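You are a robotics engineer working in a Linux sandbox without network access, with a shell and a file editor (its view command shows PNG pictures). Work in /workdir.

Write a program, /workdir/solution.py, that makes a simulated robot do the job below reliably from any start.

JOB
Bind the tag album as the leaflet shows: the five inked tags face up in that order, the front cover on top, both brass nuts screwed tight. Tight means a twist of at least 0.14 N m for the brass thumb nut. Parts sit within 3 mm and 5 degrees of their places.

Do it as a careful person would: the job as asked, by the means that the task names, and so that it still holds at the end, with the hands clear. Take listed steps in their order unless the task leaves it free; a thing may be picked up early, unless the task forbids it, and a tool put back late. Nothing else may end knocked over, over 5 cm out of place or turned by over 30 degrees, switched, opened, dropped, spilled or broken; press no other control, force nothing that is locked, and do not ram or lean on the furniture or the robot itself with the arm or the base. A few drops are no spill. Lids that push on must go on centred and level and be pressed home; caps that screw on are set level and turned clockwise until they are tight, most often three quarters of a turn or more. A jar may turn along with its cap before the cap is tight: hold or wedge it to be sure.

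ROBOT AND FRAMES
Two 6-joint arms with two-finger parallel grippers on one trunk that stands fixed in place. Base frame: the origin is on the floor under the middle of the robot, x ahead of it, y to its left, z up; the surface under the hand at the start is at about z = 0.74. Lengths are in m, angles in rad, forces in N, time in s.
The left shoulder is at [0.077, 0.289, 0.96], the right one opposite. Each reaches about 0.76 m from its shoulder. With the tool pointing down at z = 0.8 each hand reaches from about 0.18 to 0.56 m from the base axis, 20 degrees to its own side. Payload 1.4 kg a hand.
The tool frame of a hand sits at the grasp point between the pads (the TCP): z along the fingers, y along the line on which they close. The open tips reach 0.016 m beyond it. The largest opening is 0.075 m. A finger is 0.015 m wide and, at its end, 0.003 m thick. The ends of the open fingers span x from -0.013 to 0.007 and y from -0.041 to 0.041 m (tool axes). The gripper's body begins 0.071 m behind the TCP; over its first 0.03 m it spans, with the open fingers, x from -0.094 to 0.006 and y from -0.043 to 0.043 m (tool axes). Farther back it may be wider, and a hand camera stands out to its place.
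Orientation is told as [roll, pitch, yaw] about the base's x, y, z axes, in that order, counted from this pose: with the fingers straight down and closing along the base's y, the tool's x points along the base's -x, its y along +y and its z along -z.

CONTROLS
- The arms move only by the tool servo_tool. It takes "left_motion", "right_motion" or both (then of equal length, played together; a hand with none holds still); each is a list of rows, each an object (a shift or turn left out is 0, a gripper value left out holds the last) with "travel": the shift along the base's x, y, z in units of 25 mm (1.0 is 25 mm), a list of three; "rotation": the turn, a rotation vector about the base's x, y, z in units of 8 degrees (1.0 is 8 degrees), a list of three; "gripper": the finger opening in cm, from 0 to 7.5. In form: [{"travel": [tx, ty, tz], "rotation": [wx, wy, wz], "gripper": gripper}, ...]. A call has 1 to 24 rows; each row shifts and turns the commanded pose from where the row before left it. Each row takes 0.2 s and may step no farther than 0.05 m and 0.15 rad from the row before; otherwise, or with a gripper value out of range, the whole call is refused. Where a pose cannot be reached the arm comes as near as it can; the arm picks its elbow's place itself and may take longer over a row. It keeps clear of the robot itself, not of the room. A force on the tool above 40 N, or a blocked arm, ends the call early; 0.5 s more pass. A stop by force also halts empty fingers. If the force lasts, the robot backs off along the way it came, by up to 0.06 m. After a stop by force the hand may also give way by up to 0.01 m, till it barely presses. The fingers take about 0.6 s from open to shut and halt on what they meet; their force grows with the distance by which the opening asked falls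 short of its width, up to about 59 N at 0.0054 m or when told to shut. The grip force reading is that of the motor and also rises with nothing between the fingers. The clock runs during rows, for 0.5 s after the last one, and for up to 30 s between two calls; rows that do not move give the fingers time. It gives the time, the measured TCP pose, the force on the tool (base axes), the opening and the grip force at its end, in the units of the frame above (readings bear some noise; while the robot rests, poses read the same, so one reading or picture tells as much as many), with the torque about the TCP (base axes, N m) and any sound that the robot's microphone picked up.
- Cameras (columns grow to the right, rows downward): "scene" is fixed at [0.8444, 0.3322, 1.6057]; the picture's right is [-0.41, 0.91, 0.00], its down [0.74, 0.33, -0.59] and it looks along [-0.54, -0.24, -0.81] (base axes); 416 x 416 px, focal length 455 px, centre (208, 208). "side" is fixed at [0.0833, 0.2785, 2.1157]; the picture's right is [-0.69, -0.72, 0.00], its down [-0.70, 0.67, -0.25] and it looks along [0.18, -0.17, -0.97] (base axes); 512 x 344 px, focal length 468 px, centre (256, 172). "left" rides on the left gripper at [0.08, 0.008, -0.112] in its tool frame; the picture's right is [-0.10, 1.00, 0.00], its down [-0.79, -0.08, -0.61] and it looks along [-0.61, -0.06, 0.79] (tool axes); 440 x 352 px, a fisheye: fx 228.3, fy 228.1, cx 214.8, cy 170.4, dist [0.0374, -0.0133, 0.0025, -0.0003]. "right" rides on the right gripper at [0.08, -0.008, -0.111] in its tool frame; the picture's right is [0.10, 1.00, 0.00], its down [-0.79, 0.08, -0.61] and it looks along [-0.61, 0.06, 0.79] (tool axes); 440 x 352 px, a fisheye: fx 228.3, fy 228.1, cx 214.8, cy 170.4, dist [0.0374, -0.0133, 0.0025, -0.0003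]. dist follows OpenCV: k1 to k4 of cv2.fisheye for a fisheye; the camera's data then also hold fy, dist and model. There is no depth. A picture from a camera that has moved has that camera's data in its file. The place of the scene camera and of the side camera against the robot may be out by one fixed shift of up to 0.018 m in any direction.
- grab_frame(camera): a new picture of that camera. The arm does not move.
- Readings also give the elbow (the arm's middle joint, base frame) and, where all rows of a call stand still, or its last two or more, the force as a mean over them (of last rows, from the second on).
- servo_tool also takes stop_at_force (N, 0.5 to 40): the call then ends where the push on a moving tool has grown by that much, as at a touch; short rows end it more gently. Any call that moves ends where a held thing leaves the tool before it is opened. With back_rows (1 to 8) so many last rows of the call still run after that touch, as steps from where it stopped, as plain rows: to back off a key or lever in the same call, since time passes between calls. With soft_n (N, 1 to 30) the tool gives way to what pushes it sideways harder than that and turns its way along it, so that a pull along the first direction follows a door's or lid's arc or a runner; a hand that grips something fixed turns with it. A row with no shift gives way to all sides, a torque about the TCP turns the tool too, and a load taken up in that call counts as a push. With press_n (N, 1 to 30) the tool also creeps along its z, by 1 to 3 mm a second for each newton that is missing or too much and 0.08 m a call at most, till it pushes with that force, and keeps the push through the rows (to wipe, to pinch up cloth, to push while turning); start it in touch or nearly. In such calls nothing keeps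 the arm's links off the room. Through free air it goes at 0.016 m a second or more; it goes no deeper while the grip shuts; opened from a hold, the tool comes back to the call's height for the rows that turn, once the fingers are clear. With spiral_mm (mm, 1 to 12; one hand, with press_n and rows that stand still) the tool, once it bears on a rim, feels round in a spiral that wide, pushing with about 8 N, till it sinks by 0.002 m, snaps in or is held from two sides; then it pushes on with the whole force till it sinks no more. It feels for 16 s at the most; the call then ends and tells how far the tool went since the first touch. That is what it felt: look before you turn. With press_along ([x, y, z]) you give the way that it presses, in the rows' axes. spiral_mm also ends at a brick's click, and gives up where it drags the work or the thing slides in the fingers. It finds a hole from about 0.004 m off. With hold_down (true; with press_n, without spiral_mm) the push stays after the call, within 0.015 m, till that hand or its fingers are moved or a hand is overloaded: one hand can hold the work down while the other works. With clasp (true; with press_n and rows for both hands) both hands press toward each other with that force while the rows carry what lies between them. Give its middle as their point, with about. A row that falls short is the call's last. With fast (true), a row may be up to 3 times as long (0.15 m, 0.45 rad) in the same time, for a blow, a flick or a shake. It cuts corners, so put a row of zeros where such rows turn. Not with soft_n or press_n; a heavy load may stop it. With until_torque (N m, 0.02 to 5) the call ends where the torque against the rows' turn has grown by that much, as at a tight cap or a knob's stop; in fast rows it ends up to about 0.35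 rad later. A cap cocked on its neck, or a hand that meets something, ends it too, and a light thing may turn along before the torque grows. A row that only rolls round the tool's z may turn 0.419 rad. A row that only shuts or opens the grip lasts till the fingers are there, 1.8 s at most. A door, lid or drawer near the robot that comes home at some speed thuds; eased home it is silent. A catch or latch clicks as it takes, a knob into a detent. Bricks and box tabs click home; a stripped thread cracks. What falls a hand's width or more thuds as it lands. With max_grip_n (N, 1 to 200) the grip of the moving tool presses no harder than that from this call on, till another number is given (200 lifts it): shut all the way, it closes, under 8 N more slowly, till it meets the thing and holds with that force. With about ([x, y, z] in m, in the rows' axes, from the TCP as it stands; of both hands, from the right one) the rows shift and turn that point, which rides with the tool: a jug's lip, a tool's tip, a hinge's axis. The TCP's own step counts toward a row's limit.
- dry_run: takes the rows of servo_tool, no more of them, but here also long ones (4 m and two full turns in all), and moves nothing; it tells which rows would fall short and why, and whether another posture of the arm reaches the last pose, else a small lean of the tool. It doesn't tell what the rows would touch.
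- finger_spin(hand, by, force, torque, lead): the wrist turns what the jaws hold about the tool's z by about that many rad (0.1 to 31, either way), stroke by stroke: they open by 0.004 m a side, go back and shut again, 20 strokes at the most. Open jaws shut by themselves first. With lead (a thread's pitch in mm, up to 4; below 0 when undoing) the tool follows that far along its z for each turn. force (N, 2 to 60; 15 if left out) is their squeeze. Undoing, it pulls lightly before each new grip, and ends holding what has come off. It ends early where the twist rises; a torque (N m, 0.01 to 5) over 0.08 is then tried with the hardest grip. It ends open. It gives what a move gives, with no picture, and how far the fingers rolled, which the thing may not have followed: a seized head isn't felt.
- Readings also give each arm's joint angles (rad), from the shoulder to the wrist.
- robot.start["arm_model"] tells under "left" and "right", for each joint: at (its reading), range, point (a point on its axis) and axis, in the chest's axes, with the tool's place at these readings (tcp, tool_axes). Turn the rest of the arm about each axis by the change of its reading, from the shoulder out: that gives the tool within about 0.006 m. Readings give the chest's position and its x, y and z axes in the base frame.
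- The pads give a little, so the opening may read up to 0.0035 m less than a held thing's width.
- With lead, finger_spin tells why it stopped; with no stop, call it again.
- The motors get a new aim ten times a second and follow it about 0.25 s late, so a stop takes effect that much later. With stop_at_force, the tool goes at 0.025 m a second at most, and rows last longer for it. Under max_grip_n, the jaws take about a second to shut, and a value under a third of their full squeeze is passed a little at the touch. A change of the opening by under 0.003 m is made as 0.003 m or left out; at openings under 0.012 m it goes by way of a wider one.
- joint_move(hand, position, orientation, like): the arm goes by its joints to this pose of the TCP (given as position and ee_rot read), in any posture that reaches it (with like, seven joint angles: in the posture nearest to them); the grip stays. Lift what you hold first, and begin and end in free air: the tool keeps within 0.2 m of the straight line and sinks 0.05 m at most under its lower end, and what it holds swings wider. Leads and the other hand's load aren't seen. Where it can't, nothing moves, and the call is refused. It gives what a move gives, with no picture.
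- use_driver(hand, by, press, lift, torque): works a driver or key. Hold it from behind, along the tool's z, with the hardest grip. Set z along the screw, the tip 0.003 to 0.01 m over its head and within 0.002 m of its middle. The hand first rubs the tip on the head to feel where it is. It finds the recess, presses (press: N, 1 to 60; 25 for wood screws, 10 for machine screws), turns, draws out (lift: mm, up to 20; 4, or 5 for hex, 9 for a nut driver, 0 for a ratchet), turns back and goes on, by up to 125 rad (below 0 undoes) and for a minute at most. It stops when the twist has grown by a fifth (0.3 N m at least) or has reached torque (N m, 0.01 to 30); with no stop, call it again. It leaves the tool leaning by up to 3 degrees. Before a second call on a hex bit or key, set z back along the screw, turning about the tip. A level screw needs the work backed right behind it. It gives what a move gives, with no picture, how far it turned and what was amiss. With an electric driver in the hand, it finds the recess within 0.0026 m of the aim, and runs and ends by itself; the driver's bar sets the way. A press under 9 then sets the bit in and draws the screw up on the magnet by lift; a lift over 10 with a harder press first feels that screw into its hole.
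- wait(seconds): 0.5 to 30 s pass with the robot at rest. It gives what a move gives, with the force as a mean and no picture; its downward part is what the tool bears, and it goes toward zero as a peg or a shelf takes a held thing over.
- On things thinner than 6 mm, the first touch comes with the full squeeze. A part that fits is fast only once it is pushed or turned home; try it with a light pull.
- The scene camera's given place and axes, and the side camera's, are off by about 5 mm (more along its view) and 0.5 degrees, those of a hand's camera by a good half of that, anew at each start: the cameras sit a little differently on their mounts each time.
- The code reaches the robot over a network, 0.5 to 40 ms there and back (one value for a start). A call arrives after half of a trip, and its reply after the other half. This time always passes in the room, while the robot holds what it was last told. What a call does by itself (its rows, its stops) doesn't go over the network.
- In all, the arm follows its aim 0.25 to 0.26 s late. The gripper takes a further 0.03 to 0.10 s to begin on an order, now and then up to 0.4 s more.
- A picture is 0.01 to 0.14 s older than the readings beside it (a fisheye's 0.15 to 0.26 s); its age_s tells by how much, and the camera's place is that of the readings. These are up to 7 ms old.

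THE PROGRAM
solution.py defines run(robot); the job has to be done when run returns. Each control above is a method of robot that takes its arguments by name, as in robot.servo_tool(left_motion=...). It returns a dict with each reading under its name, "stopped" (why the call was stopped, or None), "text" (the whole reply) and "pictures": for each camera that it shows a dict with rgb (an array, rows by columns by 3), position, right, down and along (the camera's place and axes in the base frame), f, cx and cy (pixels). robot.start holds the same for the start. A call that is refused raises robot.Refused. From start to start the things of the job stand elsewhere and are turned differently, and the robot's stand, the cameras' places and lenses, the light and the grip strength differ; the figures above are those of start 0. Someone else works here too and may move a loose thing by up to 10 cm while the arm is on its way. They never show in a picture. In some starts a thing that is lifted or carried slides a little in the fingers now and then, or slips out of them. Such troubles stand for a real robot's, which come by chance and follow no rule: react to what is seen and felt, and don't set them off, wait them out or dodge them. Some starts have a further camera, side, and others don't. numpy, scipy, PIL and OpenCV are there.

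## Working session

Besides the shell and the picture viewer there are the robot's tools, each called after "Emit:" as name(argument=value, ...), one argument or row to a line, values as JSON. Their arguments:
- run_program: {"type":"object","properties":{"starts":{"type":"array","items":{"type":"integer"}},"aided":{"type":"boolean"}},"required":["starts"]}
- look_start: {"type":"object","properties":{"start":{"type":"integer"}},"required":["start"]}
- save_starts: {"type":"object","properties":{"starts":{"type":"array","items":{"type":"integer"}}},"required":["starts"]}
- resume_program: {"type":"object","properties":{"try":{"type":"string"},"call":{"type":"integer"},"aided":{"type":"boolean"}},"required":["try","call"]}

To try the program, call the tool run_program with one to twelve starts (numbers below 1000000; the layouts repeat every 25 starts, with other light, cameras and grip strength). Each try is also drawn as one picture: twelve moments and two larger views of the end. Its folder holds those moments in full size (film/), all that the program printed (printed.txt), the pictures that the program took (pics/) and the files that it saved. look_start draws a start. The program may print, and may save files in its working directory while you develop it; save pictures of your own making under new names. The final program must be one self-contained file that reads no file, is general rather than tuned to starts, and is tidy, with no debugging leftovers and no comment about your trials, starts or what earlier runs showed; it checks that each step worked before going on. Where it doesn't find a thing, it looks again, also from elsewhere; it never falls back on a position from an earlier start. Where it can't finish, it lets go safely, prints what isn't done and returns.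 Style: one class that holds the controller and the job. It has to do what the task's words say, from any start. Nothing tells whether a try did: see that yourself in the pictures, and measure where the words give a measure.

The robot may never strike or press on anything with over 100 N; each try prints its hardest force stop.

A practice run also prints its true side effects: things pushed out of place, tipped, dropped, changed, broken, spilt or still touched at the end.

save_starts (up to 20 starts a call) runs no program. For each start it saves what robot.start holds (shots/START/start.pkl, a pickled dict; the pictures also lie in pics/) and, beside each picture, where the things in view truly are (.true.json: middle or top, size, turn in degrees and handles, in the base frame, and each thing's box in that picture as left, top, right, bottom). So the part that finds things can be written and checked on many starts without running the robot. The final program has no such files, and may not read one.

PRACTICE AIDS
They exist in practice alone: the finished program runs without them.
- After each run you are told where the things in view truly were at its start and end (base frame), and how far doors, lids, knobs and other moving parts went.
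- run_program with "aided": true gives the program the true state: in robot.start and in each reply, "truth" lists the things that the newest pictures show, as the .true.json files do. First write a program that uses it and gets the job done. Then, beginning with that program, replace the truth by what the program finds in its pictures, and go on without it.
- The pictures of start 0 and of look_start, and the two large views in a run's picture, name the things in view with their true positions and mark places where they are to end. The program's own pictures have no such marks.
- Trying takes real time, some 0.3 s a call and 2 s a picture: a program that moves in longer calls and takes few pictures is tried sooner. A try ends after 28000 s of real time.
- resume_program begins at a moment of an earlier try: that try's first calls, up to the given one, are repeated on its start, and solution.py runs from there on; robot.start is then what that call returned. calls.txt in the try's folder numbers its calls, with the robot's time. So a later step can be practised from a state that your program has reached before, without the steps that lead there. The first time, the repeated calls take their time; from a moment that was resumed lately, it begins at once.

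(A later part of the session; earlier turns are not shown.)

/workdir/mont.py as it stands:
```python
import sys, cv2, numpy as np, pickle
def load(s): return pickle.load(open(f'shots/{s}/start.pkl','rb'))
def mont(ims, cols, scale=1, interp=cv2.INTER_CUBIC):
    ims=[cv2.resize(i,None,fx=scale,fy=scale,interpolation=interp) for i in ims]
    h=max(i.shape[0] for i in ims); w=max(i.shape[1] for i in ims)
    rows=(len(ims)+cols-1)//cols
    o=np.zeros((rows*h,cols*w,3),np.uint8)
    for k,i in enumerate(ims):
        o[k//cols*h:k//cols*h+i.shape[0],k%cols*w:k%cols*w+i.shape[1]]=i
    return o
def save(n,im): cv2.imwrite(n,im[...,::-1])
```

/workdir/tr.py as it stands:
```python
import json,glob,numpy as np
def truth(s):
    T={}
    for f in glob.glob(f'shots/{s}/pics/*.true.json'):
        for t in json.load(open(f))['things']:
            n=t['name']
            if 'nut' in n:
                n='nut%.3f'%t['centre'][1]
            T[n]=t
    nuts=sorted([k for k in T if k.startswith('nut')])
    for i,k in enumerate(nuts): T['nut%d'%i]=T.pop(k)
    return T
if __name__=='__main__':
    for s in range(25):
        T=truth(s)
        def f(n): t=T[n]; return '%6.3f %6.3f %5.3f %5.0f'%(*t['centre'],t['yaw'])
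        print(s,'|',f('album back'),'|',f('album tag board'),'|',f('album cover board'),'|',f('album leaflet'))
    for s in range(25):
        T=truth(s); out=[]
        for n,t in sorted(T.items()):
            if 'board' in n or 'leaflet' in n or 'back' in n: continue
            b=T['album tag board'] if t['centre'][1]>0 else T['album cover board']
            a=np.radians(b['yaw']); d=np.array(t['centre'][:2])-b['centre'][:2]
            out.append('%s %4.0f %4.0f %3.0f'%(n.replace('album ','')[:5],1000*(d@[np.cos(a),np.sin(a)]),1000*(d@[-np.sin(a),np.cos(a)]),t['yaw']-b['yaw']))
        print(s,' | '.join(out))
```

View /workdir/v/d.png

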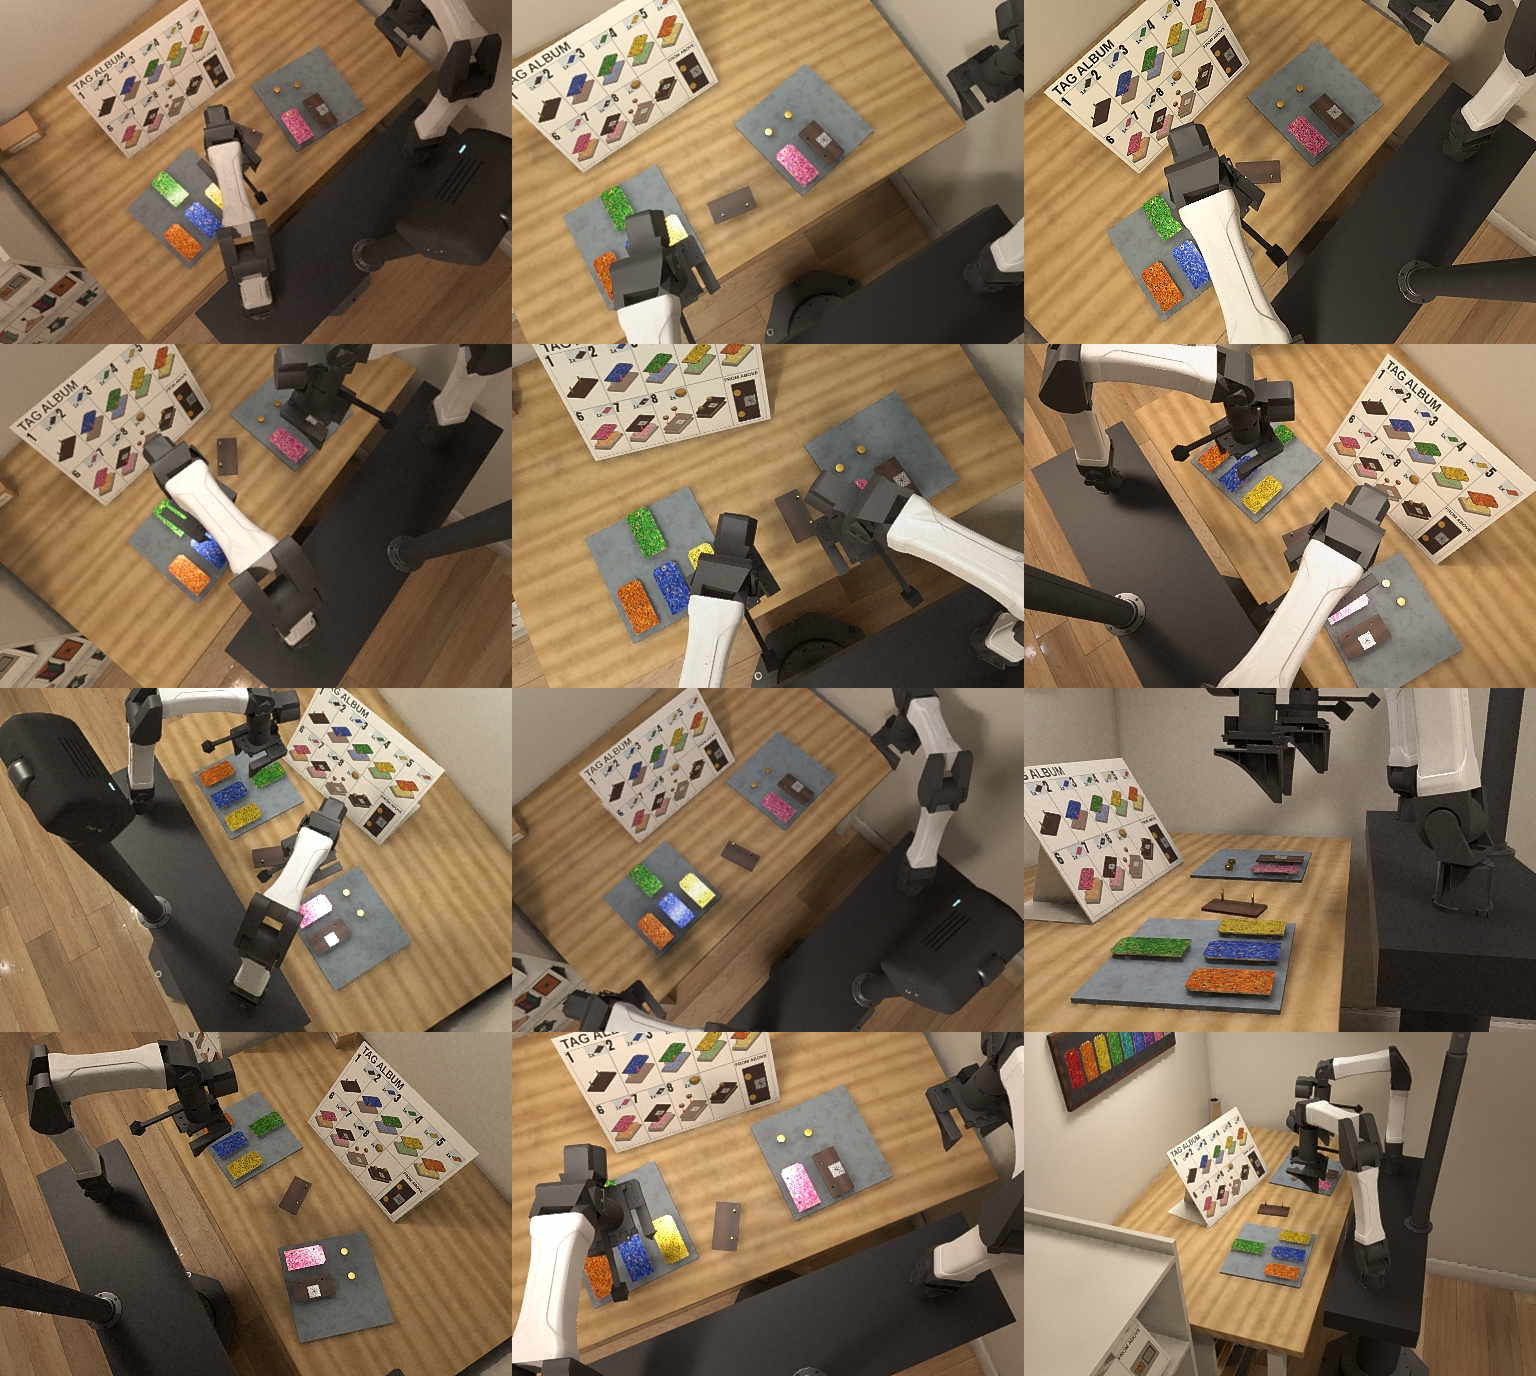

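```bash
cd /workdir; sed -i "s/def f(n): t=T\[n\]; return/def f(n):\n            if n not in T: return '-'\n            t=T[n]; return/" tr.py; python3 tr.py
```

```text
0 |  0.459 -0.012 0.755   113 |  0.407  0.257 0.748   -86 |  0.407 -0.246 0.748  -101 |  0.725  0.075 0.873   -94
1 |  0.489  0.073 0.755    -8 |  0.550  0.315 0.748   -90 |  0.569 -0.190 0.748   -79 | -
2 |  0.394  0.023 0.755   -46 |  0.421  0.280 0.748  -103 |  0.409 -0.225 0.748   -97 | -
3 |  0.485  0.030 0.755  -139 |  0.412  0.267 0.748   -92 |  0.417 -0.193 0.748   -96 |  0.736  0.136 0.873   -96
4 |  0.462 -0.103 0.755    89 |  0.502  0.215 0.748   -88 |  0.486 -0.336 0.748   -85 | -
5 |  0.394 -0.055 0.755  -101 |  0.408  0.202 0.748   -79 |  0.422 -0.335 0.748   -97 |  0.696 -0.079 0.873   -85
6 |  0.321  0.014 0.755    68 |  0.372  0.250 0.748   -90 |  0.398 -0.274 0.748   -89 |  0.664  0.106 0.873   -77
7 |  0.495 -0.047 0.755   106 | - |  0.588 -0.330 0.748   -87 | -
8 |  0.411  0.060 0.755    80 |  0.407  0.263 0.748   -86 |  0.436 -0.248 0.748   -89 | -
9 |  0.548  0.065 0.755   122 |  0.519  0.315 0.748   -86 |  0.500 -0.215 0.748  -108 | -
10 |  0.338  0.039 0.755    64 |  0.411  0.263 0.748   -86 |  0.425 -0.238 0.748   -87 |  0.689  0.007 0.873   -93
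11 |  0.465 -0.083 0.755    97 |  0.404  0.146 0.748   -88 |  0.404 -0.375 0.748   -94 |  0.699 -0.141 0.873  -102
12 |  0.460 -0.042 0.755    89 |  0.403  0.172 0.748   -86 |  0.413 -0.324 0.748   -89 |  0.689 -0.032 0.873   -89
13 |  0.465 -0.056 0.755    58 |  0.460  0.183 0.748  -107 |  0.484 -0.314 0.748  -100 | -
14 |  0.526  0.090 0.755    90 |  0.538  0.364 0.748   -85 |  0.521 -0.185 0.748   -91 | -
15 |  0.412  0.006 0.755  -146 |  0.487  0.251 0.748   -88 |  0.455 -0.266 0.748   -80 | -
16 |  0.314 -0.032 0.755   -13 |  0.353  0.232 0.748  -116 |  0.388 -0.264 0.748   -86 |  0.661 -0.107 0.873   -95
17 |  0.434 -0.054 0.755   -76 |  0.410  0.236 0.748   -99 |  0.400 -0.285 0.748   -90 |  0.697 -0.127 0.873   -83
18 |  0.342 -0.051 0.755   -43 |  0.412  0.248 0.748   -93 |  0.419 -0.286 0.748   -98 |  0.743  0.004 0.873   -94
19 |  0.352 -0.068 0.755    43 |  0.407  0.233 0.748  -101 |  0.449 -0.284 0.748   -88 |  0.729  0.055 0.873   -90
20 |  0.410  0.115 0.755  -127 |  0.392  0.336 0.748   -93 |  0.378 -0.158 0.748   -94 |  0.670  0.184 0.873   -92
21 |  0.390  0.081 0.755    31 |  0.467  0.316 0.748  -103 |  0.477 -0.182 0.748   -93 | -
22 |  0.520  0.007 0.755    87 |  0.481  0.265 0.748   -88 |  0.464 -0.227 0.748   -85 | -
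23 |  0.323 -0.036 0.755   180 |  0.371  0.232 0.748  -100 |  0.360 -0.278 0.748   -96 |  0.689  0.047 0.873   -98
24 |  0.438  0.072 0.755   -42 |  0.510  0.353 0.748   -91 |  0.507 -0.150 0.748   -87 | -
0 front   -0  -61   0 | blue     1  -61   0 | green   -1   76   0 | nut0  -72   71 251 | nut1  -10   50 180 | orang  -86  -62   0 | pink   -87  -62   0 | yello   86  -61   0
1 front    0  -62   0 | blue    -0  -62   0 | green    0   76   0 | nut0  -80   49 180 | nut1  -10   50 180 | orang  -86  -62   0 | pink   -86  -63   0 | yello   86  -62   0
2 front   -1  -62   0 | blue     0  -63   0 | green   -0   76   0 | nut0  -80   51 180 | nut1   -9   50 180 | orang  -86  -63   0 | pink   -86  -61   0 | yello   86  -62   0
3 front   -0  -62   0 | blue     0  -62   0 | green    1   76   0 | nut0  -80   50 180 | nut1  -10   50 180 | orang  -86  -62   0 | pink   -86  -61   0 | yello   86  -63   0
4 front    1  -62   0 | blue    -0  -62   0 | green    1   76   0 | nut0  -93   37 -19 | nut1  -26   47 165 | orang  -86  -61   0 | pink   -86  -63   0 | yello   86  -62   0
5 front   -0  -63   0 | blue     1  -61   0 | green   -0   76   0 | nut0  -81   50 180 | nut1  -27   58 257 | orang  -85  -62   0 | pink   -86  -63   0 | yello   87  -61   0
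6 front   -0  -62   0 | blue    -0  -62   0 | green    1   76   0 | nut0  -80   50 180 | nut1  -10   50 180 | orang  -86  -61   0 | pink   -86  -62   0 | yello   86  -62   0Traceback (most recent call last):
  File "/workdir/tr.py", line 24, in <module>
    b=T['album tag board'] if t['centre'][1]>0 else T['album cover board']
      ~^^^^^^^^^^^^^^^^^^^
KeyError: 'album tag board'
```

View /workdir/v/e.png

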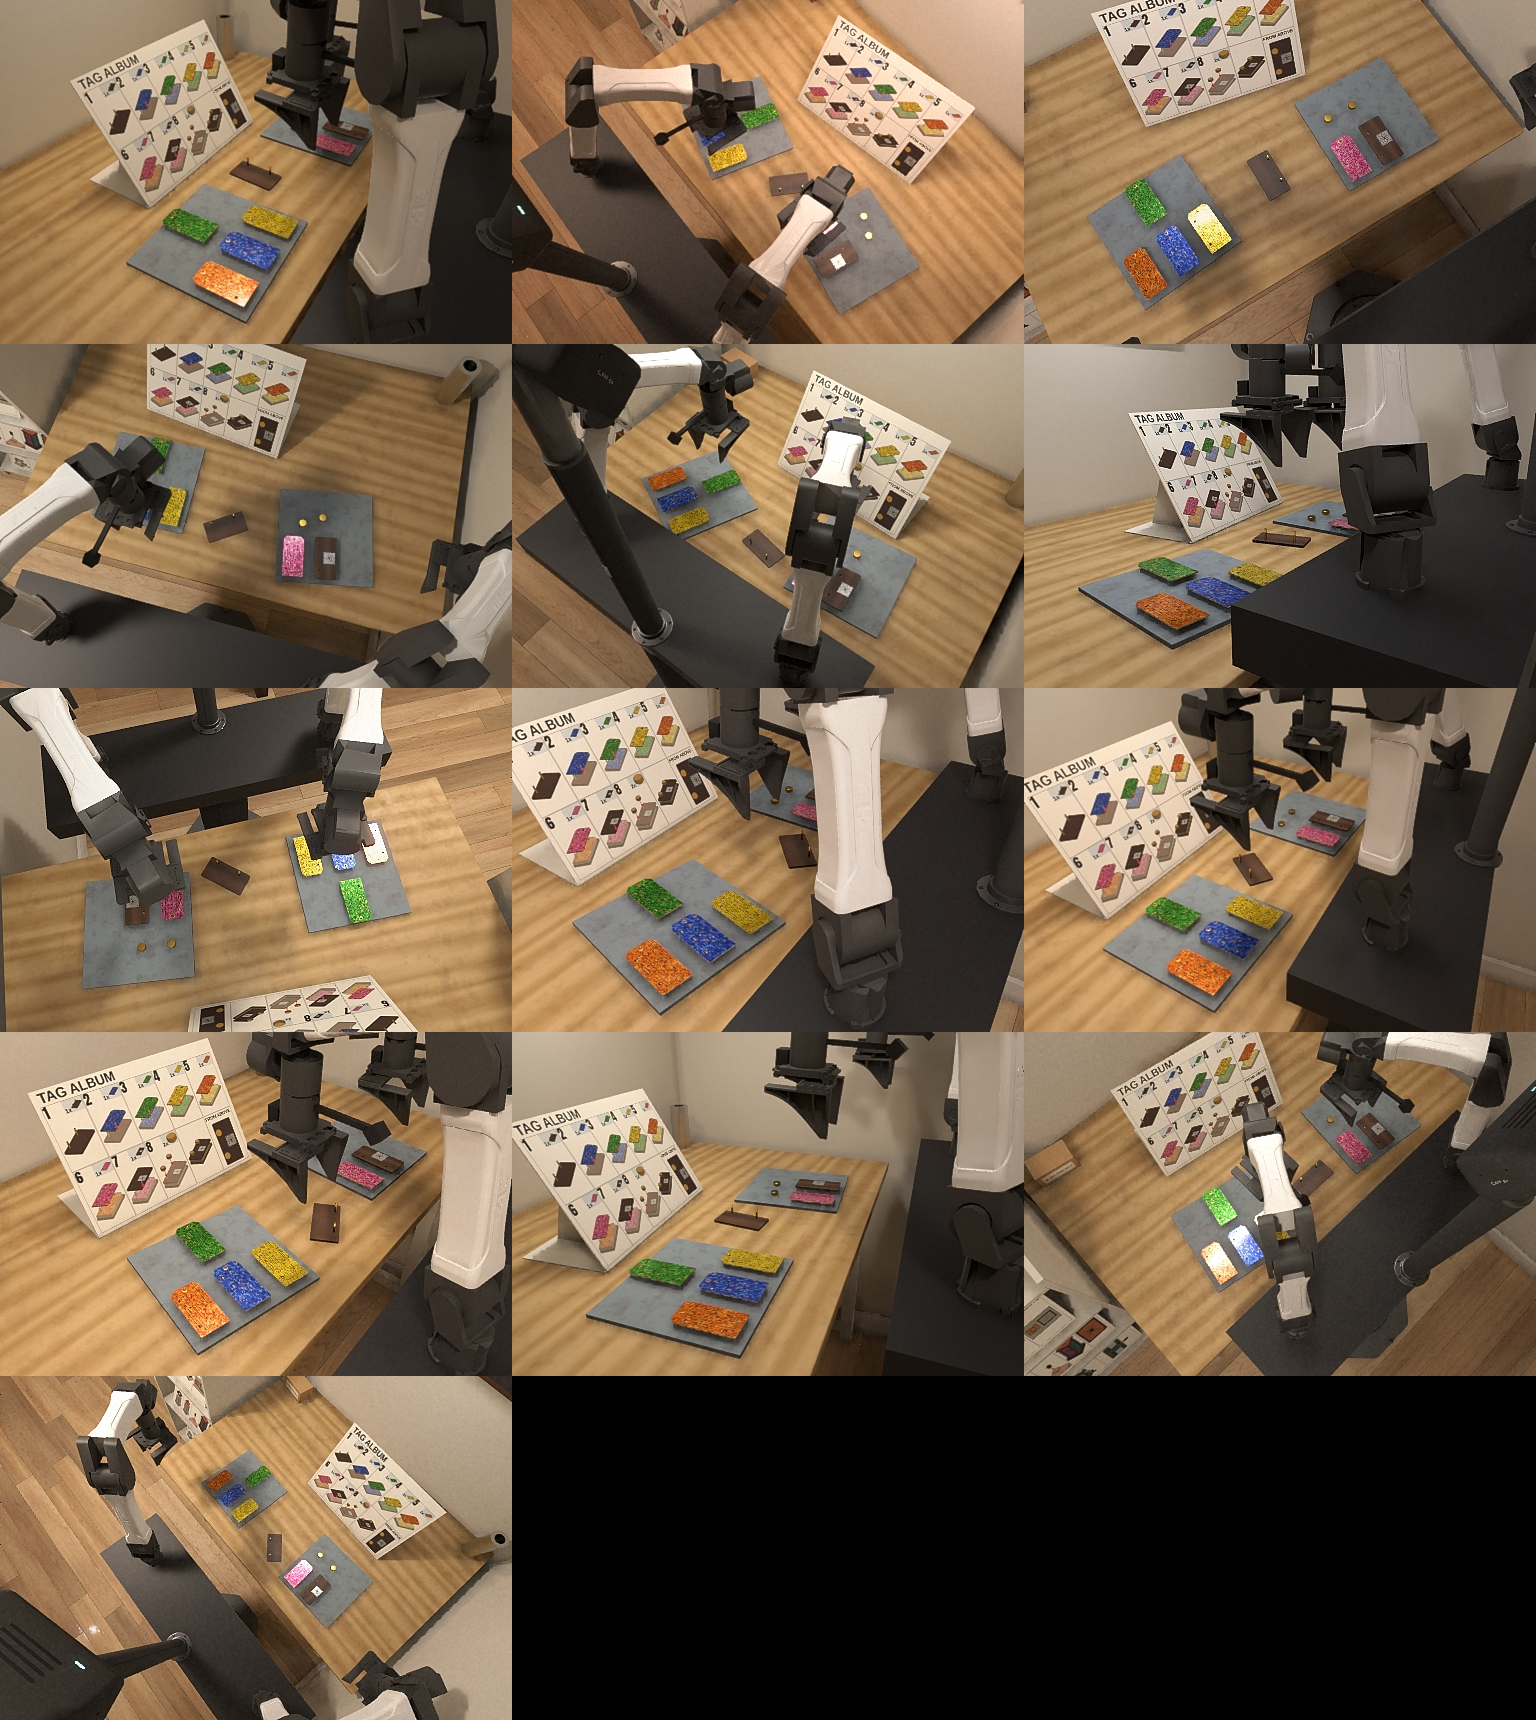

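```bash
cd /workdir; cat > solution.py <<'EOF'
import numpy as np, pickle, time
from scipy.spatial.transform import Rotation as Rot
R0=np.diag([-1.,1,-1])
def run(robot):
    log=[]
    st={'r':robot.start}
    def pose(h):
        r=st['r']; return np.array(r[h+'_position']), Rot.from_euler('xyz',r[h+'_ee_rot']).as_matrix()
    def call(name,**k):
        t=time.time()
        r=getattr(robot,name)(**k)
        if 'left_position' in r: st['r']=r
        log.append((name,k,r))
        print(name, r.get('time_s'), 'pics',list(r.get('pictures',{})), 'stopped',r.get('stopped'), '%.2f'%(time.time()-t))
        return r
    def move(h,p,rpy=(0,0,0),g=None):
        p0,Q0=pose(h)
        d=np.array(p)-p0; w=Rot.from_matrix(Rot.from_euler('xyz',rpy).as_matrix()@Q0.T).as_rotvec()
        n=int(max(1,np.ceil(np.linalg.norm(d)/0.03),np.ceil(np.linalg.norm(w)/0.12)))
        row={'travel':list(d/n/0.025),'rotation':list(w/n/np.radians(8))}
        if g is not None: row['gripper']=g
        r=call('servo_tool',**{h+'_motion':[row]*n})
        print('  want',np.round(p,4),rpy,'got',r[h+'_position'],r[h+'_ee_rot'],r[h+'_wrist_force'])
        return r
    T={t['name']:t for t in robot.start['truth']} if isinstance(robot.start['truth'],list) else None
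    print(robot.start['truth'])
    r=move('left',[0.346,0.252,0.86],(0,0,0.07))
    print(r['text']); print(r.keys())
    r=call('grab_frame',camera='left'); print(r['text']); print(r.keys())
    for k in range(3):
        r=call('servo_tool',left_motion=[{'travel':[0,0,0]}]); print(r['left_position'],r['left_ee_rot'])
    for k in range(6):
        r=call('servo_tool',left_motion=[{'travel':[0.04,0,0]}]); print('x+1',r['left_position'],r['left_ee_rot'],r['left_wrist_force'])
    for k in range(6):
        r=call('servo_tool',left_motion=[{'travel':[-0.04,0,0]}]); print('x-1',r['left_position'],r['left_ee_rot'],r['left_wrist_force'])
    for k in range(6):
        r=call('servo_tool',left_motion=[{'travel':[0,0.04,0]}]); print('y+1',r['left_position'],r['left_ee_rot'],r['left_wrist_force'])
    for k in range(6):
        r=call('servo_tool',left_motion=[{'travel':[0,-0.04,0]}]); print('y-1',r['left_position'],r['left_ee_rot'],r['left_wrist_force'])
    move('left',[0.346,0.252,0.80],(0,0,0.07)); call('grab_frame',camera='left')
    move('left',[0.40,0.252,0.80],(0,0,0.07)); call('grab_frame',camera='left')
    move('left',[0.40,0.252,0.86],(0,0,0.07))
    move('left',[0.459,-0.012,0.84],(0,0,0.4)); call('grab_frame',camera='left')
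    move('left',[0.48,-0.0,0.80],(0,0,0.4)); call('grab_frame',camera='left')
    move('left',[0.459,-0.012,0.84],(0,0,0.4))
    move('left',[0.52,0.075,0.93],(0,-1.2,0)); call('grab_frame',camera='left')
    move('left',[0.56,0.075,1.0],(0,-1.2,0)); call('grab_frame',camera='left')
    move('right',[0.37,-0.234,0.81],(0,0,-0.19)); call('grab_frame',camera='right')
    move('right',[0.46,-0.246,0.79],(0,0,-0.19)); call('grab_frame',camera='right')
    move('right',[0.46,-0.246,0.85],(0,0,-0.19))
    pickle.dump(log,open('log.pkl','wb'))
EOF
```

```text
(no output)
```

Emit:
run_program(
  starts=[0],
  aided=true,
)

```text
start 0: the program ran to its end; ended at 38 s after 48 calls; force stops 0; side effects: none; picture: runs/003_start0/film.png
truly, at the start (base frame, m): album back middle [0.459, -0.012, 0.755], turned 113.0 degrees; blue album tag middle [0.346, 0.252, 0.757], turned -86.0 degrees; green album tag middle [0.483, 0.263, 0.757], turned -86.0 degrees; yellow album tag middle [0.352, 0.167, 0.757], turned -86.0 degrees; orange album tag middle [0.339, 0.338, 0.757], turned -86.0 degrees; pink album tag middle [0.363, -0.149, 0.757], turned -101.0 degrees; album front cover middle [0.347, -0.234, 0.758], turned -101.0 degrees; brass thumb nut middle [0.49, -0.189, 0.754], turned 150.0 degrees; brass thumb nut middle [0.458, -0.246, 0.754], turned 79.0 degrees; album tag board middle [0.407, 0.257, 0.748], turned -86.0 degrees; album cover board middle [0.407, -0.246, 0.748], turned -101.0 degrees; album leaflet middle [0.725, 0.075, 0.873], turned -94.0 degrees
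truly, at the end (base frame, m): album back middle [0.459, -0.012, 0.755], turned 113.0 degrees; blue album tag middle [0.346, 0.252, 0.757], turned -86.0 degrees; green album tag middle [0.483, 0.263, 0.757], turned -86.0 degrees; yellow album tag middle [0.352, 0.167, 0.757], turned -86.0 degrees; orange album tag middle [0.339, 0.338, 0.757], turned -86.0 degrees; pink album tag middle [0.363, -0.149, 0.757], turned -101.0 degrees; album front cover middle [0.347, -0.234, 0.758], turned -101.0 degrees; brass thumb nut middle [0.49, -0.189, 0.754], turned 150.0 degrees; brass thumb nut middle [0.458, -0.246, 0.754], turned 79.0 degrees; album cover board middle [0.407, -0.246, 0.748], turned -101.0 degrees; album leaflet middle [0.725, 0.075, 0.873], turned -94.0 degrees; album tag board middle [0.407, 0.257, 0.748], turned -86.0 degrees
tool 19.0 pics [] stopped None 0.29
y-1 [0.3459, 0.256, 0.8628] [0.01, 0.0, 0.073] [1.9, -0.3, 0.8]
servo_tool 19.7 pics [] stopped None 0.29
y-1 [0.3459, 0.2555, 0.8627] [0.011, 0.0, 0.072] [1.9, -0.8, 1.4]
servo_tool 20.4 pics [] stopped None 0.26
y-1 [0.3457, 0.255, 0.8628] [0.011, 0.0, 0.07] [1.1, -0.1, 1.3]
servo_tool 21.2 pics [] stopped None 0.42
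y-1 [0.3457, 0.2547, 0.8628] [0.011, 0.0, 0.068] [0.9, -0.3, 0.4]
servo_tool 22.3 pics [] stopped None 0.40
  want [0.346 0.252 0.8  ] (0, 0, 0.07) got [0.3454, 0.2532, 0.8068] [0.005, 0.003, 0.068] [-0.2, 0.4, 1.8]
grab_frame None pics ['left'] stopped None 0.49
servo_tool 23.2 pics [] stopped None 0.29
  want [0.4   0.252 0.8  ] (0, 0, 0.07) got [0.4083, 0.2469, 0.7949] [-0.011, -0.054, 0.073] [-4.0, 0.1, 0.8]
grab_frame None pics ['left'] stopped None 0.43
servo_tool 24.3 pics [] stopped None 0.34
  want [0.4   0.252 0.86 ] (0, 0, 0.07) got [0.3919, 0.2508, 0.8415] [0.011, 0.05, 0.077] [-0.1, -1.2, -1.4]
servo_tool 26.9 pics [] stopped None 0.65
  want [ 0.459 -0.012  0.84 ] (0, 0, 0.4) got [0.4636, -0.0066, 0.857] [-0.056, -0.026, 0.365] [-3.5, 2.4, -0.2]
grab_frame None pics ['left'] stopped None 0.58
servo_tool 27.6 pics [] stopped None 0.22
  want [ 0.48 -0.    0.8 ] (0, 0, 0.4) got [0.4597, -0.0028, 0.8491] [-0.028, -0.005, 0.38] [-3.3, 2.4, 0.7]
grab_frame None pics ['left'] stopped None 0.42
servo_tool 28.4 pics [] stopped None 0.29
  want [ 0.459 -0.012  0.84 ] (0, 0, 0.4) got [0.4589, -0.0046, 0.8484] [-0.028, -0.005, 0.386] [-2.5, 2.3, 0.8]
servo_tool 31.2 pics [] stopped None 0.85
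  want [0.52  0.075 0.93 ] (0, -1.2, 0) got [0.5149, 0.0733, 0.8979] [0.011, -1.129, 0.007] [4.0, -2.9, -1.5]
grab_frame None pics ['left'] stopped None 0.51
servo_tool 32.6 pics [] stopped None 0.46
  want [0.56  0.075 1.   ] (0, -1.2, 0) got [0.5667, 0.0741, 1.0047] [-0.084, -1.262, 0.105] [-0.4, -0.1, -3.0]
grab_frame None pics ['left'] stopped None 0.49
servo_tool 35.3 pics [] stopped None 0.78
  want [ 0.37  -0.234  0.81 ] (0, 0, -0.19) got [0.3561, -0.2368, 0.8127] [-0.002, 0.031, -0.171] [-3.2, -0.4, 1.3]
grab_frame None pics ['right'] stopped None 0.44
servo_tool 36.6 pics [] stopped None 0.54
  want [ 0.46  -0.246  0.79 ] (0, 0, -0.19) got [0.4804, -0.2364, 0.7922] [0.033, -0.075, -0.22] [-4.4, -0.8, 0.5]
grab_frame None pics ['right'] stopped None 0.51
servo_tool 37.8 pics [] stopped None 0.45
  want [ 0.46  -0.246  0.85 ] (0, 0, -0.19) got [0.4505, -0.2468, 0.8236] [-0.02, 0.066, -0.189] [-0.6, 1.0, -2.5]
```

```bash
cd /workdir; ls -R runs/003_start0 | head -60; cat runs/003_start0/printed.txt | cut -c1-600 | head -130
```

```text
runs/003_start0:
calls.txt
film
film.png
log.pkl
pics
printed.txt
solution.py

runs/003_start0/film:
00_0s.png
01_5s.png
02_5s.png
03_10s.png
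04_15s.png
05_20s.png
06_20s.png
07_27s.png
08_33s.png
09_38s.png
10_38s.png
11_38s.png

runs/003_start0/pics:
000_left.json
000_left.png
000_right.json
000_right.png
000_scene.json
000_scene.png
000_side.json
000_side.png
002_left.json
002_left.png
035_left.json
035_left.png
037_left.json
037_left.png
041_left.json
041_left.png
043_left.json
043_left.png
046_left.json
046_left.png
049_left.json
049_left.png
051_right.json
051_right.png
053_right.json
053_right.png
[{'name': 'album back', 'centre': [0.459, -0.012, 0.755], 'size': [0.058, 0.114, 0.031], 'yaw': 113.0, 'tilt': 0, 'foot_top_z': [0.74, 0.771]}, {'name': 'blue album tag', 'centre': [0.346, 0.252, 0.757], 'size': [0.054, 0.108, 0.002], 'yaw': -86.0, 'tilt': 0, 'foot_top_z': [0.756, 0.758]}, {'name': 'green album tag', 'centre': [0.483, 0.263, 0.757], 'size': [0.054, 0.108, 0.002], 'yaw': -86.0, 'tilt': 0, 'foot_top_z': [0.756, 0.758]}, {'name': 'yellow album tag', 'centre': [0.352, 0.167, 0.757], 'size': [0.054, 0.108, 0.002], 'yaw': -86.0, 'tilt': 0, 'foot_top_z': [0.756, 0.758]}, {'name': 'or
servo_tool 1.7 pics [] stopped None 0.64
  want [0.346 0.252 0.86 ] (0, 0, 0.07) got [0.3454, 0.2515, 0.8686] [0.009, -0.007, 0.089] [0.0, 0.4, 1.9]
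time_s: 1.7
left_position: [0.3454, 0.2515, 0.8686]
left_ee_rot: [0.009, -0.007, 0.089]
left_wrist_force: [0.0, 0.4, 1.9]
left_moment: [0.02, 0.08, 0.02]
left_width: 0.075
left_gripper_force: 0.0
left_joint angles: [0.14, 0.309, 0.0, 1.918, 0.909, 1.581, 0.229]
left_elbow: [0.159, 0.2861, 1.2111]
right_position: [0.2692, -0.4534, 0.992]
right_ee_rot: [0.014, 0.016, -0.014]
right_wrist_force: [-0.4, 0.1, 0.6]
right_moment: [0.01, 0.02, -0.02]
right_width: 0.075
right_gripper_force: 0.1
right_joint angles: [-0.548, 0.112, 0.0, 1.663, 1.388, 1.567, -0.534]
right_elbow: [0.1021, -0.326, 1.2219]
left joints allow a turn about the tool's z of: [2.269, -1.92]
chest position: [0.0, -0.0002, 0.96]
chest axes: [[1.0, 0.0, 0.0], [0.0, 1.0, 0.0], [0.0, 0.0, 1.0]]
dict_keys(['stopped', 'text', 'time_s', 'left_position', 'left_ee_rot', 'left_wrist_force', 'left_moment', 'left_width', 'left_gripper_force', 'left_joint angles', 'left_elbow', 'right_position', 'right_ee_rot', 'right_wrist_force', 'right_moment', 'right_width', 'right_gripper_force', 'right_joint angles', 'right_elbow', "left joints allow a turn about the tool's z of", 'chest position', 'chest axes', 'truth', 'pictures'])
grab_frame None pics ['left'] stopped None 0.73
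taken
dict_keys(['stopped', 'text', 'taken', 'truth', 'pictures'])
servo_tool 2.5 pics [] stopped None 0.22
[0.3476, 0.2519, 0.8678] [0.007, -0.018, 0.077]
servo_tool 3.2 pics [] stopped None 0.20
[0.3476, 0.2519, 0.8677] [0.007, -0.018, 0.077]
servo_tool 3.9 pics [] stopped None 0.20
[0.3475, 0.2519, 0.8676] [0.007, -0.018, 0.077]
servo_tool 4.6 pics [] stopped None 0.20
x+1 [0.3472, 0.2519, 0.8671] [0.007, -0.016, 0.077] [-0.6, -0.6, 2.0]
servo_tool 5.3 pics [] stopped None 0.21
x+1 [0.347, 0.252, 0.8666] [0.007, -0.014, 0.077] [-2.0, -0.6, 1.5]
servo_tool 6.1 pics [] stopped None 0.26
x+1 [0.3468, 0.2521, 0.8658] [0.009, -0.011, 0.077] [-1.3, 0.4, 1.8]
servo_tool 6.8 pics [] stopped None 0.20
x+1 [0.3465, 0.252, 0.8651] [0.009, -0.007, 0.077] [-2.7, 0.6, 0.5]
servo_tool 7.5 pics [] stopped None 0.18
x+1 [0.3464, 0.2521, 0.8647] [0.009, -0.007, 0.077] [-3.1, -0.7, 0.1]
servo_tool 8.2 pics [] stopped None 0.21
x+1 [0.3458, 0.2522, 0.863] [0.011, 0.0, 0.077] [-4.3, 1.0, 0.0]
servo_tool 8.9 pics [] stopped None 0.20
x-1 [0.3459, 0.2522, 0.863] [0.011, 0.0, 0.077] [-3.7, -0.3, -0.1]
servo_tool 9.7 pics [] stopped None 0.18
x-1 [0.346, 0.2523, 0.863] [0.011, 0.0, 0.077] [-2.1, 0.1, 1.3]
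servo_tool 10.4 pics [] stopped None 0.24
x-1 [0.346, 0.2522, 0.8631] [0.011, 0.0, 0.077] [-2.4, -0.5, 0.4]
servo_tool 11.1 pics [] stopped None 0.35
x-1 [0.346, 0.2523, 0.8631] [0.011, -0.002, 0.077] [0.1, -0.9, 1.2]
servo_tool 11.8 pics [] stopped None 0.31
x-1 [0.346, 0.2523, 0.8631] [0.011, -0.002, 0.077] [-0.5, -0.4, 0.2]
servo_tool 12.5 pics [] stopped None 0.31
x-1 [0.346, 0.2522, 0.8631] [0.011, -0.002, 0.077] [1.1, 0.0, 0.2]
servo_tool 13.3 pics [] stopped None 0.26
y+1 [0.3459, 0.2523, 0.8631] [0.011, -0.002, 0.077] [0.6, -0.3, 0.7]
servo_tool 14.0 pics [] stopped None 0.26
y+1 [0.3459, 0.2525, 0.8631] [0.011, -0.002, 0.077] [1.7, -1.3, 1.1]
servo_tool 14.7 pics [] stopped None 0.28
y+1 [0.3458, 0.2527, 0.863] [0.01, 0.0, 0.075] [-0.6, -0.3, 0.4]
servo_tool 15.4 pics [] stopped None 0.24
y+1 [0.3459, 0.2531, 0.8632] [0.01, 0.0, 0.073] [1.0, -1.9, 1.2]
servo_tool 16.1 pics [] stopped None 0.48
y+1 [0.3462, 0.2555, 0.8627] [0.01, 0.0, 0.075] [1.8, -0.9, 0.5]
servo_tool 16.9 pics [] stopped None 0.28
y+1 [0.3461, 0.2563, 0.8629] [0.01, 0.0, 0.073] [1.2, -0.5, 1.0]
servo_tool 17.6 pics [] stopped None 0.28
y-1 [0.346, 0.2564, 0.8629] [0.01, 0.0, 0.073] [2.3, -0.7, 0.2]
servo_tool 18.3 pics [] stopped None 0.30
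y-1 [0.346, 0.2563, 0.8628] [0.01, 0.0, 0.073] [1.4, -0.7, 0.8]
servo_tool 19.0 pics [] stopped None 0.29
y-1 [0.3459, 0.256, 0.8628] [0.01, 0.0, 0.073] [1.9, -0.3, 0.8]
servo_tool 19.7 pics [] stopped None 0.29
y-1 [0.3459, 0.2555, 0.8627] [0.011, 0.0, 0.072] [1.9, -0.8, 1.4]
servo_tool 20.4 pics [] stopped None 0.26
y-1 [0.3457, 0.255, 0.8628] [0.011, 0.0, 0.07] [1.1, -0.1, 1.3]
servo_tool 21.2 pics [] stopped None 0.42
y-1 [0.3457, 0.2547, 0.8628] [0.011, 0.0, 0.068] [0.9, -0.3, 0.4]
servo_tool 22.3 pics [] stopped None 0.40
  want [0.346 0.252 0.8  ] (0, 0, 0.07) got [0.3454, 0.2532, 0.8068] [0.005, 0.003, 0.068] [-0.2, 0.4, 1.8]
grab_frame None pics ['left'] stopped None 0.49
servo_tool 23.2 pics [] stopped None 0.29
  want [0.4   0.252 0.8  ] (0, 0, 0.07) got [0.4083, 0.2469, 0.7949] [-0.011, -0.054, 0.073] [-4.0, 0.1, 0.8]
grab_frame None pics ['left'] stopped None 0.43
servo_tool 24.3 pics [] stopped None 0.34
  want [0.4   0.252 0.86 ] (0, 0, 0.07) got [0.3919, 0.2508, 0.8415] [0.011, 0.05, 0.077] [-0.1, -1.2, -1.4]
servo_tool 26.9 pics [] stopped None 0.65
  want [ 0.459 -0.012  0.84 ] (0, 0, 0.4) got [0.4636, -0.0066, 0.857] [-0.056, -0.026, 0.365] [-3.5, 2.4, -0.2]
grab_frame None pics ['left'] stopped None 0.58
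servo_tool 27.6 pics [] stopped None 0.22
  want [ 0.48 -0.    0.8 ] (0, 0, 0.4) got [0.4597, -0.0028, 0.8491] [-0.028, -0.005, 0.38] [-3.3, 2.4, 0.7]
grab_frame None pics ['left'] stopped None 0.42
servo_tool 28.4 pics [] stopped None 0.29
  want [ 0.459 -0.012  0.84 ] (0, 0, 0.4) got [0.4589, -0.0046, 0.8484] [-0.028, -0.005, 0.386] [-2.5, 2.3, 0.8]
servo_tool 31.2 pics [] stopped None 0.85
  want [0.52  0.075 0.93 ] (0, -1.2, 0) got [0.5149, 0.0733, 0.8979] [0.011, -1.129, 0.007] [4.0, -2.9, -1.5]
grab_frame None pics ['left'] stopped None 0.51
servo_tool 32.6 pics [] stopped None 0.46
  want [0.56  0.075 1.   ] (0, -1.2, 0) got [0.5667, 0.0741, 1.0047] [-0.084, -1.262, 0.105] [-0.4, -0.1, -3.0]
grab_frame None pics ['left'] stopped None 0.49
servo_tool 35.3 pics [] stopped None 0.78
  want [ 0.37  -0.234  0.81 ] (0, 0, -0.19) got [0.3561, -0.2368, 0.8127] [-0.002, 0.031, -0.171] [-3.2, -0.4, 1.3]
grab_frame None pics ['right'] stopped None 0.44
servo_tool 36.6 pics [] stopped None 0.54
  want [ 0.46  -0.246  0.79 ] (0, 0, -0.19) got [0.4804, -0.2364, 0.7922] [0.033, -0.075, -0.22] [-4.4, -0.8, 0.5]
grab_frame None pics ['right'] stopped None 0.51
servo_tool 37.8 pics [] stopped None 0.45
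  want [ 0.46  -0.246  0.85 ] (0, 0, -0.19) got [0.4505, -0.2468, 0.8236] [-0.02, 0.066, -0.189] [-0.6, 1.0, -2.5]
```

```bash
cd /workdir; python3 -c "
import pickle
from mont import *
L=pickle.load(open('runs/003_start0/log.pkl','rb'))
ims=[]
for i,(n,k,r) in enumerate(L):
    for c,p in r.get('pictures',{}).items(): ims.append(p['rgb'])
    if i in (34,36,38,39): print(i,n,r['text'])
save('v/a.png',mont(ims[:4],2,2.2)); save('v/b.png',mont(ims[4:],2,2.2))
"; cat runs/003_start0/calls.txt | cut -c1-200 | tail -20
```

```text
34 servo_tool time_s: 26.9
left_position: [0.4636, -0.0066, 0.857]
left_ee_rot: [-0.056, -0.026, 0.365]
left_wrist_force: [-3.5, 2.4, -0.2]
left_moment: [-0.06, -0.04, -0.07]
left_width: 0.075
left_gripper_force: 0.0
left_joint angles: [0.576, 1.243, 0.0, 0.358, 1.48, 1.559, 0.939]
left_elbow: [0.2861, 0.153, 1.0449]
left hand out of reach, approached as far as the arm can: row 10 (row 10: joint 4 at its end (1 is at the shoulder); short by 0.006 m and 0.0 rad)
right_position: [0.2692, -0.4534, 0.9921]
right_ee_rot: [0.014, 0.016, -0.014]
right_wrist_force: [-0.2, 1.2, 0.9]
right_moment: [0.0, 0.01, -0.05]
right_width: 0.075
right_gripper_force: 0.0
right_joint angles: [-0.548, 0.112, 0.0, 1.663, 1.388, 1.567, -0.534]
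right_elbow: [0.1021, -0.326, 1.2219]
left joints allow a turn about the tool's z of: [0.0, -1.047]
chest position: [0.0, -0.0002, 0.96]
chest axes: [[1.0, 0.0, 0.0], [0.0, 1.0, 0.0], [0.0, 0.0, 1.0]]
36 servo_tool time_s: 27.6
left_position: [0.4597, -0.0028, 0.8491]
left_ee_rot: [-0.028, -0.005, 0.38]
left_wrist_force: [-3.3, 2.4, 0.7]
left_moment: [-0.05, -0.05, -0.04]
left_width: 0.075
left_gripper_force: 0.0
left_joint angles: [0.572, 1.269, 0.0, 0.337, 1.508, 1.559, 0.953]
left_elbow: [0.2889, 0.1532, 1.038]
left hand out of reach, approached as far as the arm can: row 1 (row 1: joint 4 at its end (1 is at the shoulder); short by 0.017 m and 0.017 rad)
right_position: [0.2692, -0.4534, 0.9921]
right_ee_rot: [0.014, 0.016, -0.014]
right_wrist_force: [0.2, -0.7, 0.8]
right_moment: [0.02, -0.01, 0.0]
right_width: 0.075
right_gripper_force: 0.0
right_joint angles: [-0.548, 0.112, 0.0, 1.663, 1.388, 1.567, -0.534]
right_elbow: [0.1021, -0.326, 1.2219]
left joints allow a turn about the tool's z of: [0.0, -1.047]
chest position: [0.0, -0.0002, 0.96]
chest axes: [[1.0, 0.0, 0.0], [0.0, 1.0, 0.0], [0.0, 0.0, 1.0]]
38 servo_tool time_s: 28.4
left_position: [0.4589, -0.0046, 0.8484]
left_ee_rot: [-0.028, -0.005, 0.386]
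left_wrist_force: [-2.5, 2.3, 0.8]
left_moment: [-0.04, -0.03, -0.04]
left_width: 0.075
left_gripper_force: 0.0
left_joint angles: [0.576, 1.271, 0.0, 0.337, 1.508, 1.559, 0.962]
left_elbow: [0.2879, 0.1521, 1.038]
left hand out of reach, approached as far as the arm can: row 1 (row 1: joint 4 at its end (1 is at the shoulder); short by 0.01 m and 0.035 rad)
right_position: [0.2692, -0.4534, 0.9921]
right_ee_rot: [0.014, 0.016, -0.014]
right_wrist_force: [0.4, 0.2, 1.1]
right_moment: [0.0, -0.01, 0.01]
right_width: 0.075
right_gripper_force: 0.0
right_joint angles: [-0.548, 0.112, 0.0, 1.663, 1.388, 1.567, -0.534]
right_elbow: [0.1021, -0.326, 1.2219]
left joints allow a turn about the tool's z of: [0.0, -1.047]
chest position: [0.0, -0.0002, 0.96]
chest axes: [[1.0, 0.0, 0.0], [0.0, 1.0, 0.0], [0.0, 0.0, 1.0]]
39 servo_tool time_s: 31.2
left_position: [0.5149, 0.0733, 0.8979]
left_ee_rot: [0.011, -1.129, 0.007]
left_wrist_force: [4.0, -2.9, -1.5]
left_moment: [0.04, 0.08, -0.01]
left_width: 0.075
left_gripper_force: 0.0
left_joint angles: [0.618, 0.438, 0.0, 2.023, -0.358, 2.138, 0.302]
left_elbow: [0.1678, 0.2239, 1.1991]
right_position: [0.2693, -0.4534, 0.9921]
right_ee_rot: [0.014, 0.016, -0.014]
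right_wrist_force: [0.3, 0.7, 0.7]
right_moment: [0.0, 0.0, 0.01]
right_width: 0.075
right_gripper_force: 0.1
right_joint angles: [-0.548, 0.112, 0.0, 1.663, 1.388, 1.567, -0.534]
right_elbow: [0.1021, -0.326, 1.2219]
left joints allow a turn about the tool's z of: [2.269, -1.745]
chest position: [0.0, -0.0002, 0.96]
chest axes: [[1.0, 0.0, 0.0], [0.0, 1.0, 0.0], [0.0, 0.0, 1.0]]
29 21.2 s servo_tool
30 22.3 s servo_tool
31 22.3 s grab_frame
32 23.2 s servo_tool
33 23.2 s grab_frame
34 24.3 s servo_tool
35 26.9 s servo_tool
36 26.9 s grab_frame
37 27.6 s servo_tool
38 27.6 s grab_frame
39 28.4 s servo_tool
40 31.2 s servo_tool
41 31.3 s grab_frame
42 32.6 s servo_tool
43 32.6 s grab_frame
44 35.3 s servo_tool
45 35.3 s grab_frame
46 36.6 s servo_tool
47 36.6 s grab_frame
48 37.8 s servo_tool
```

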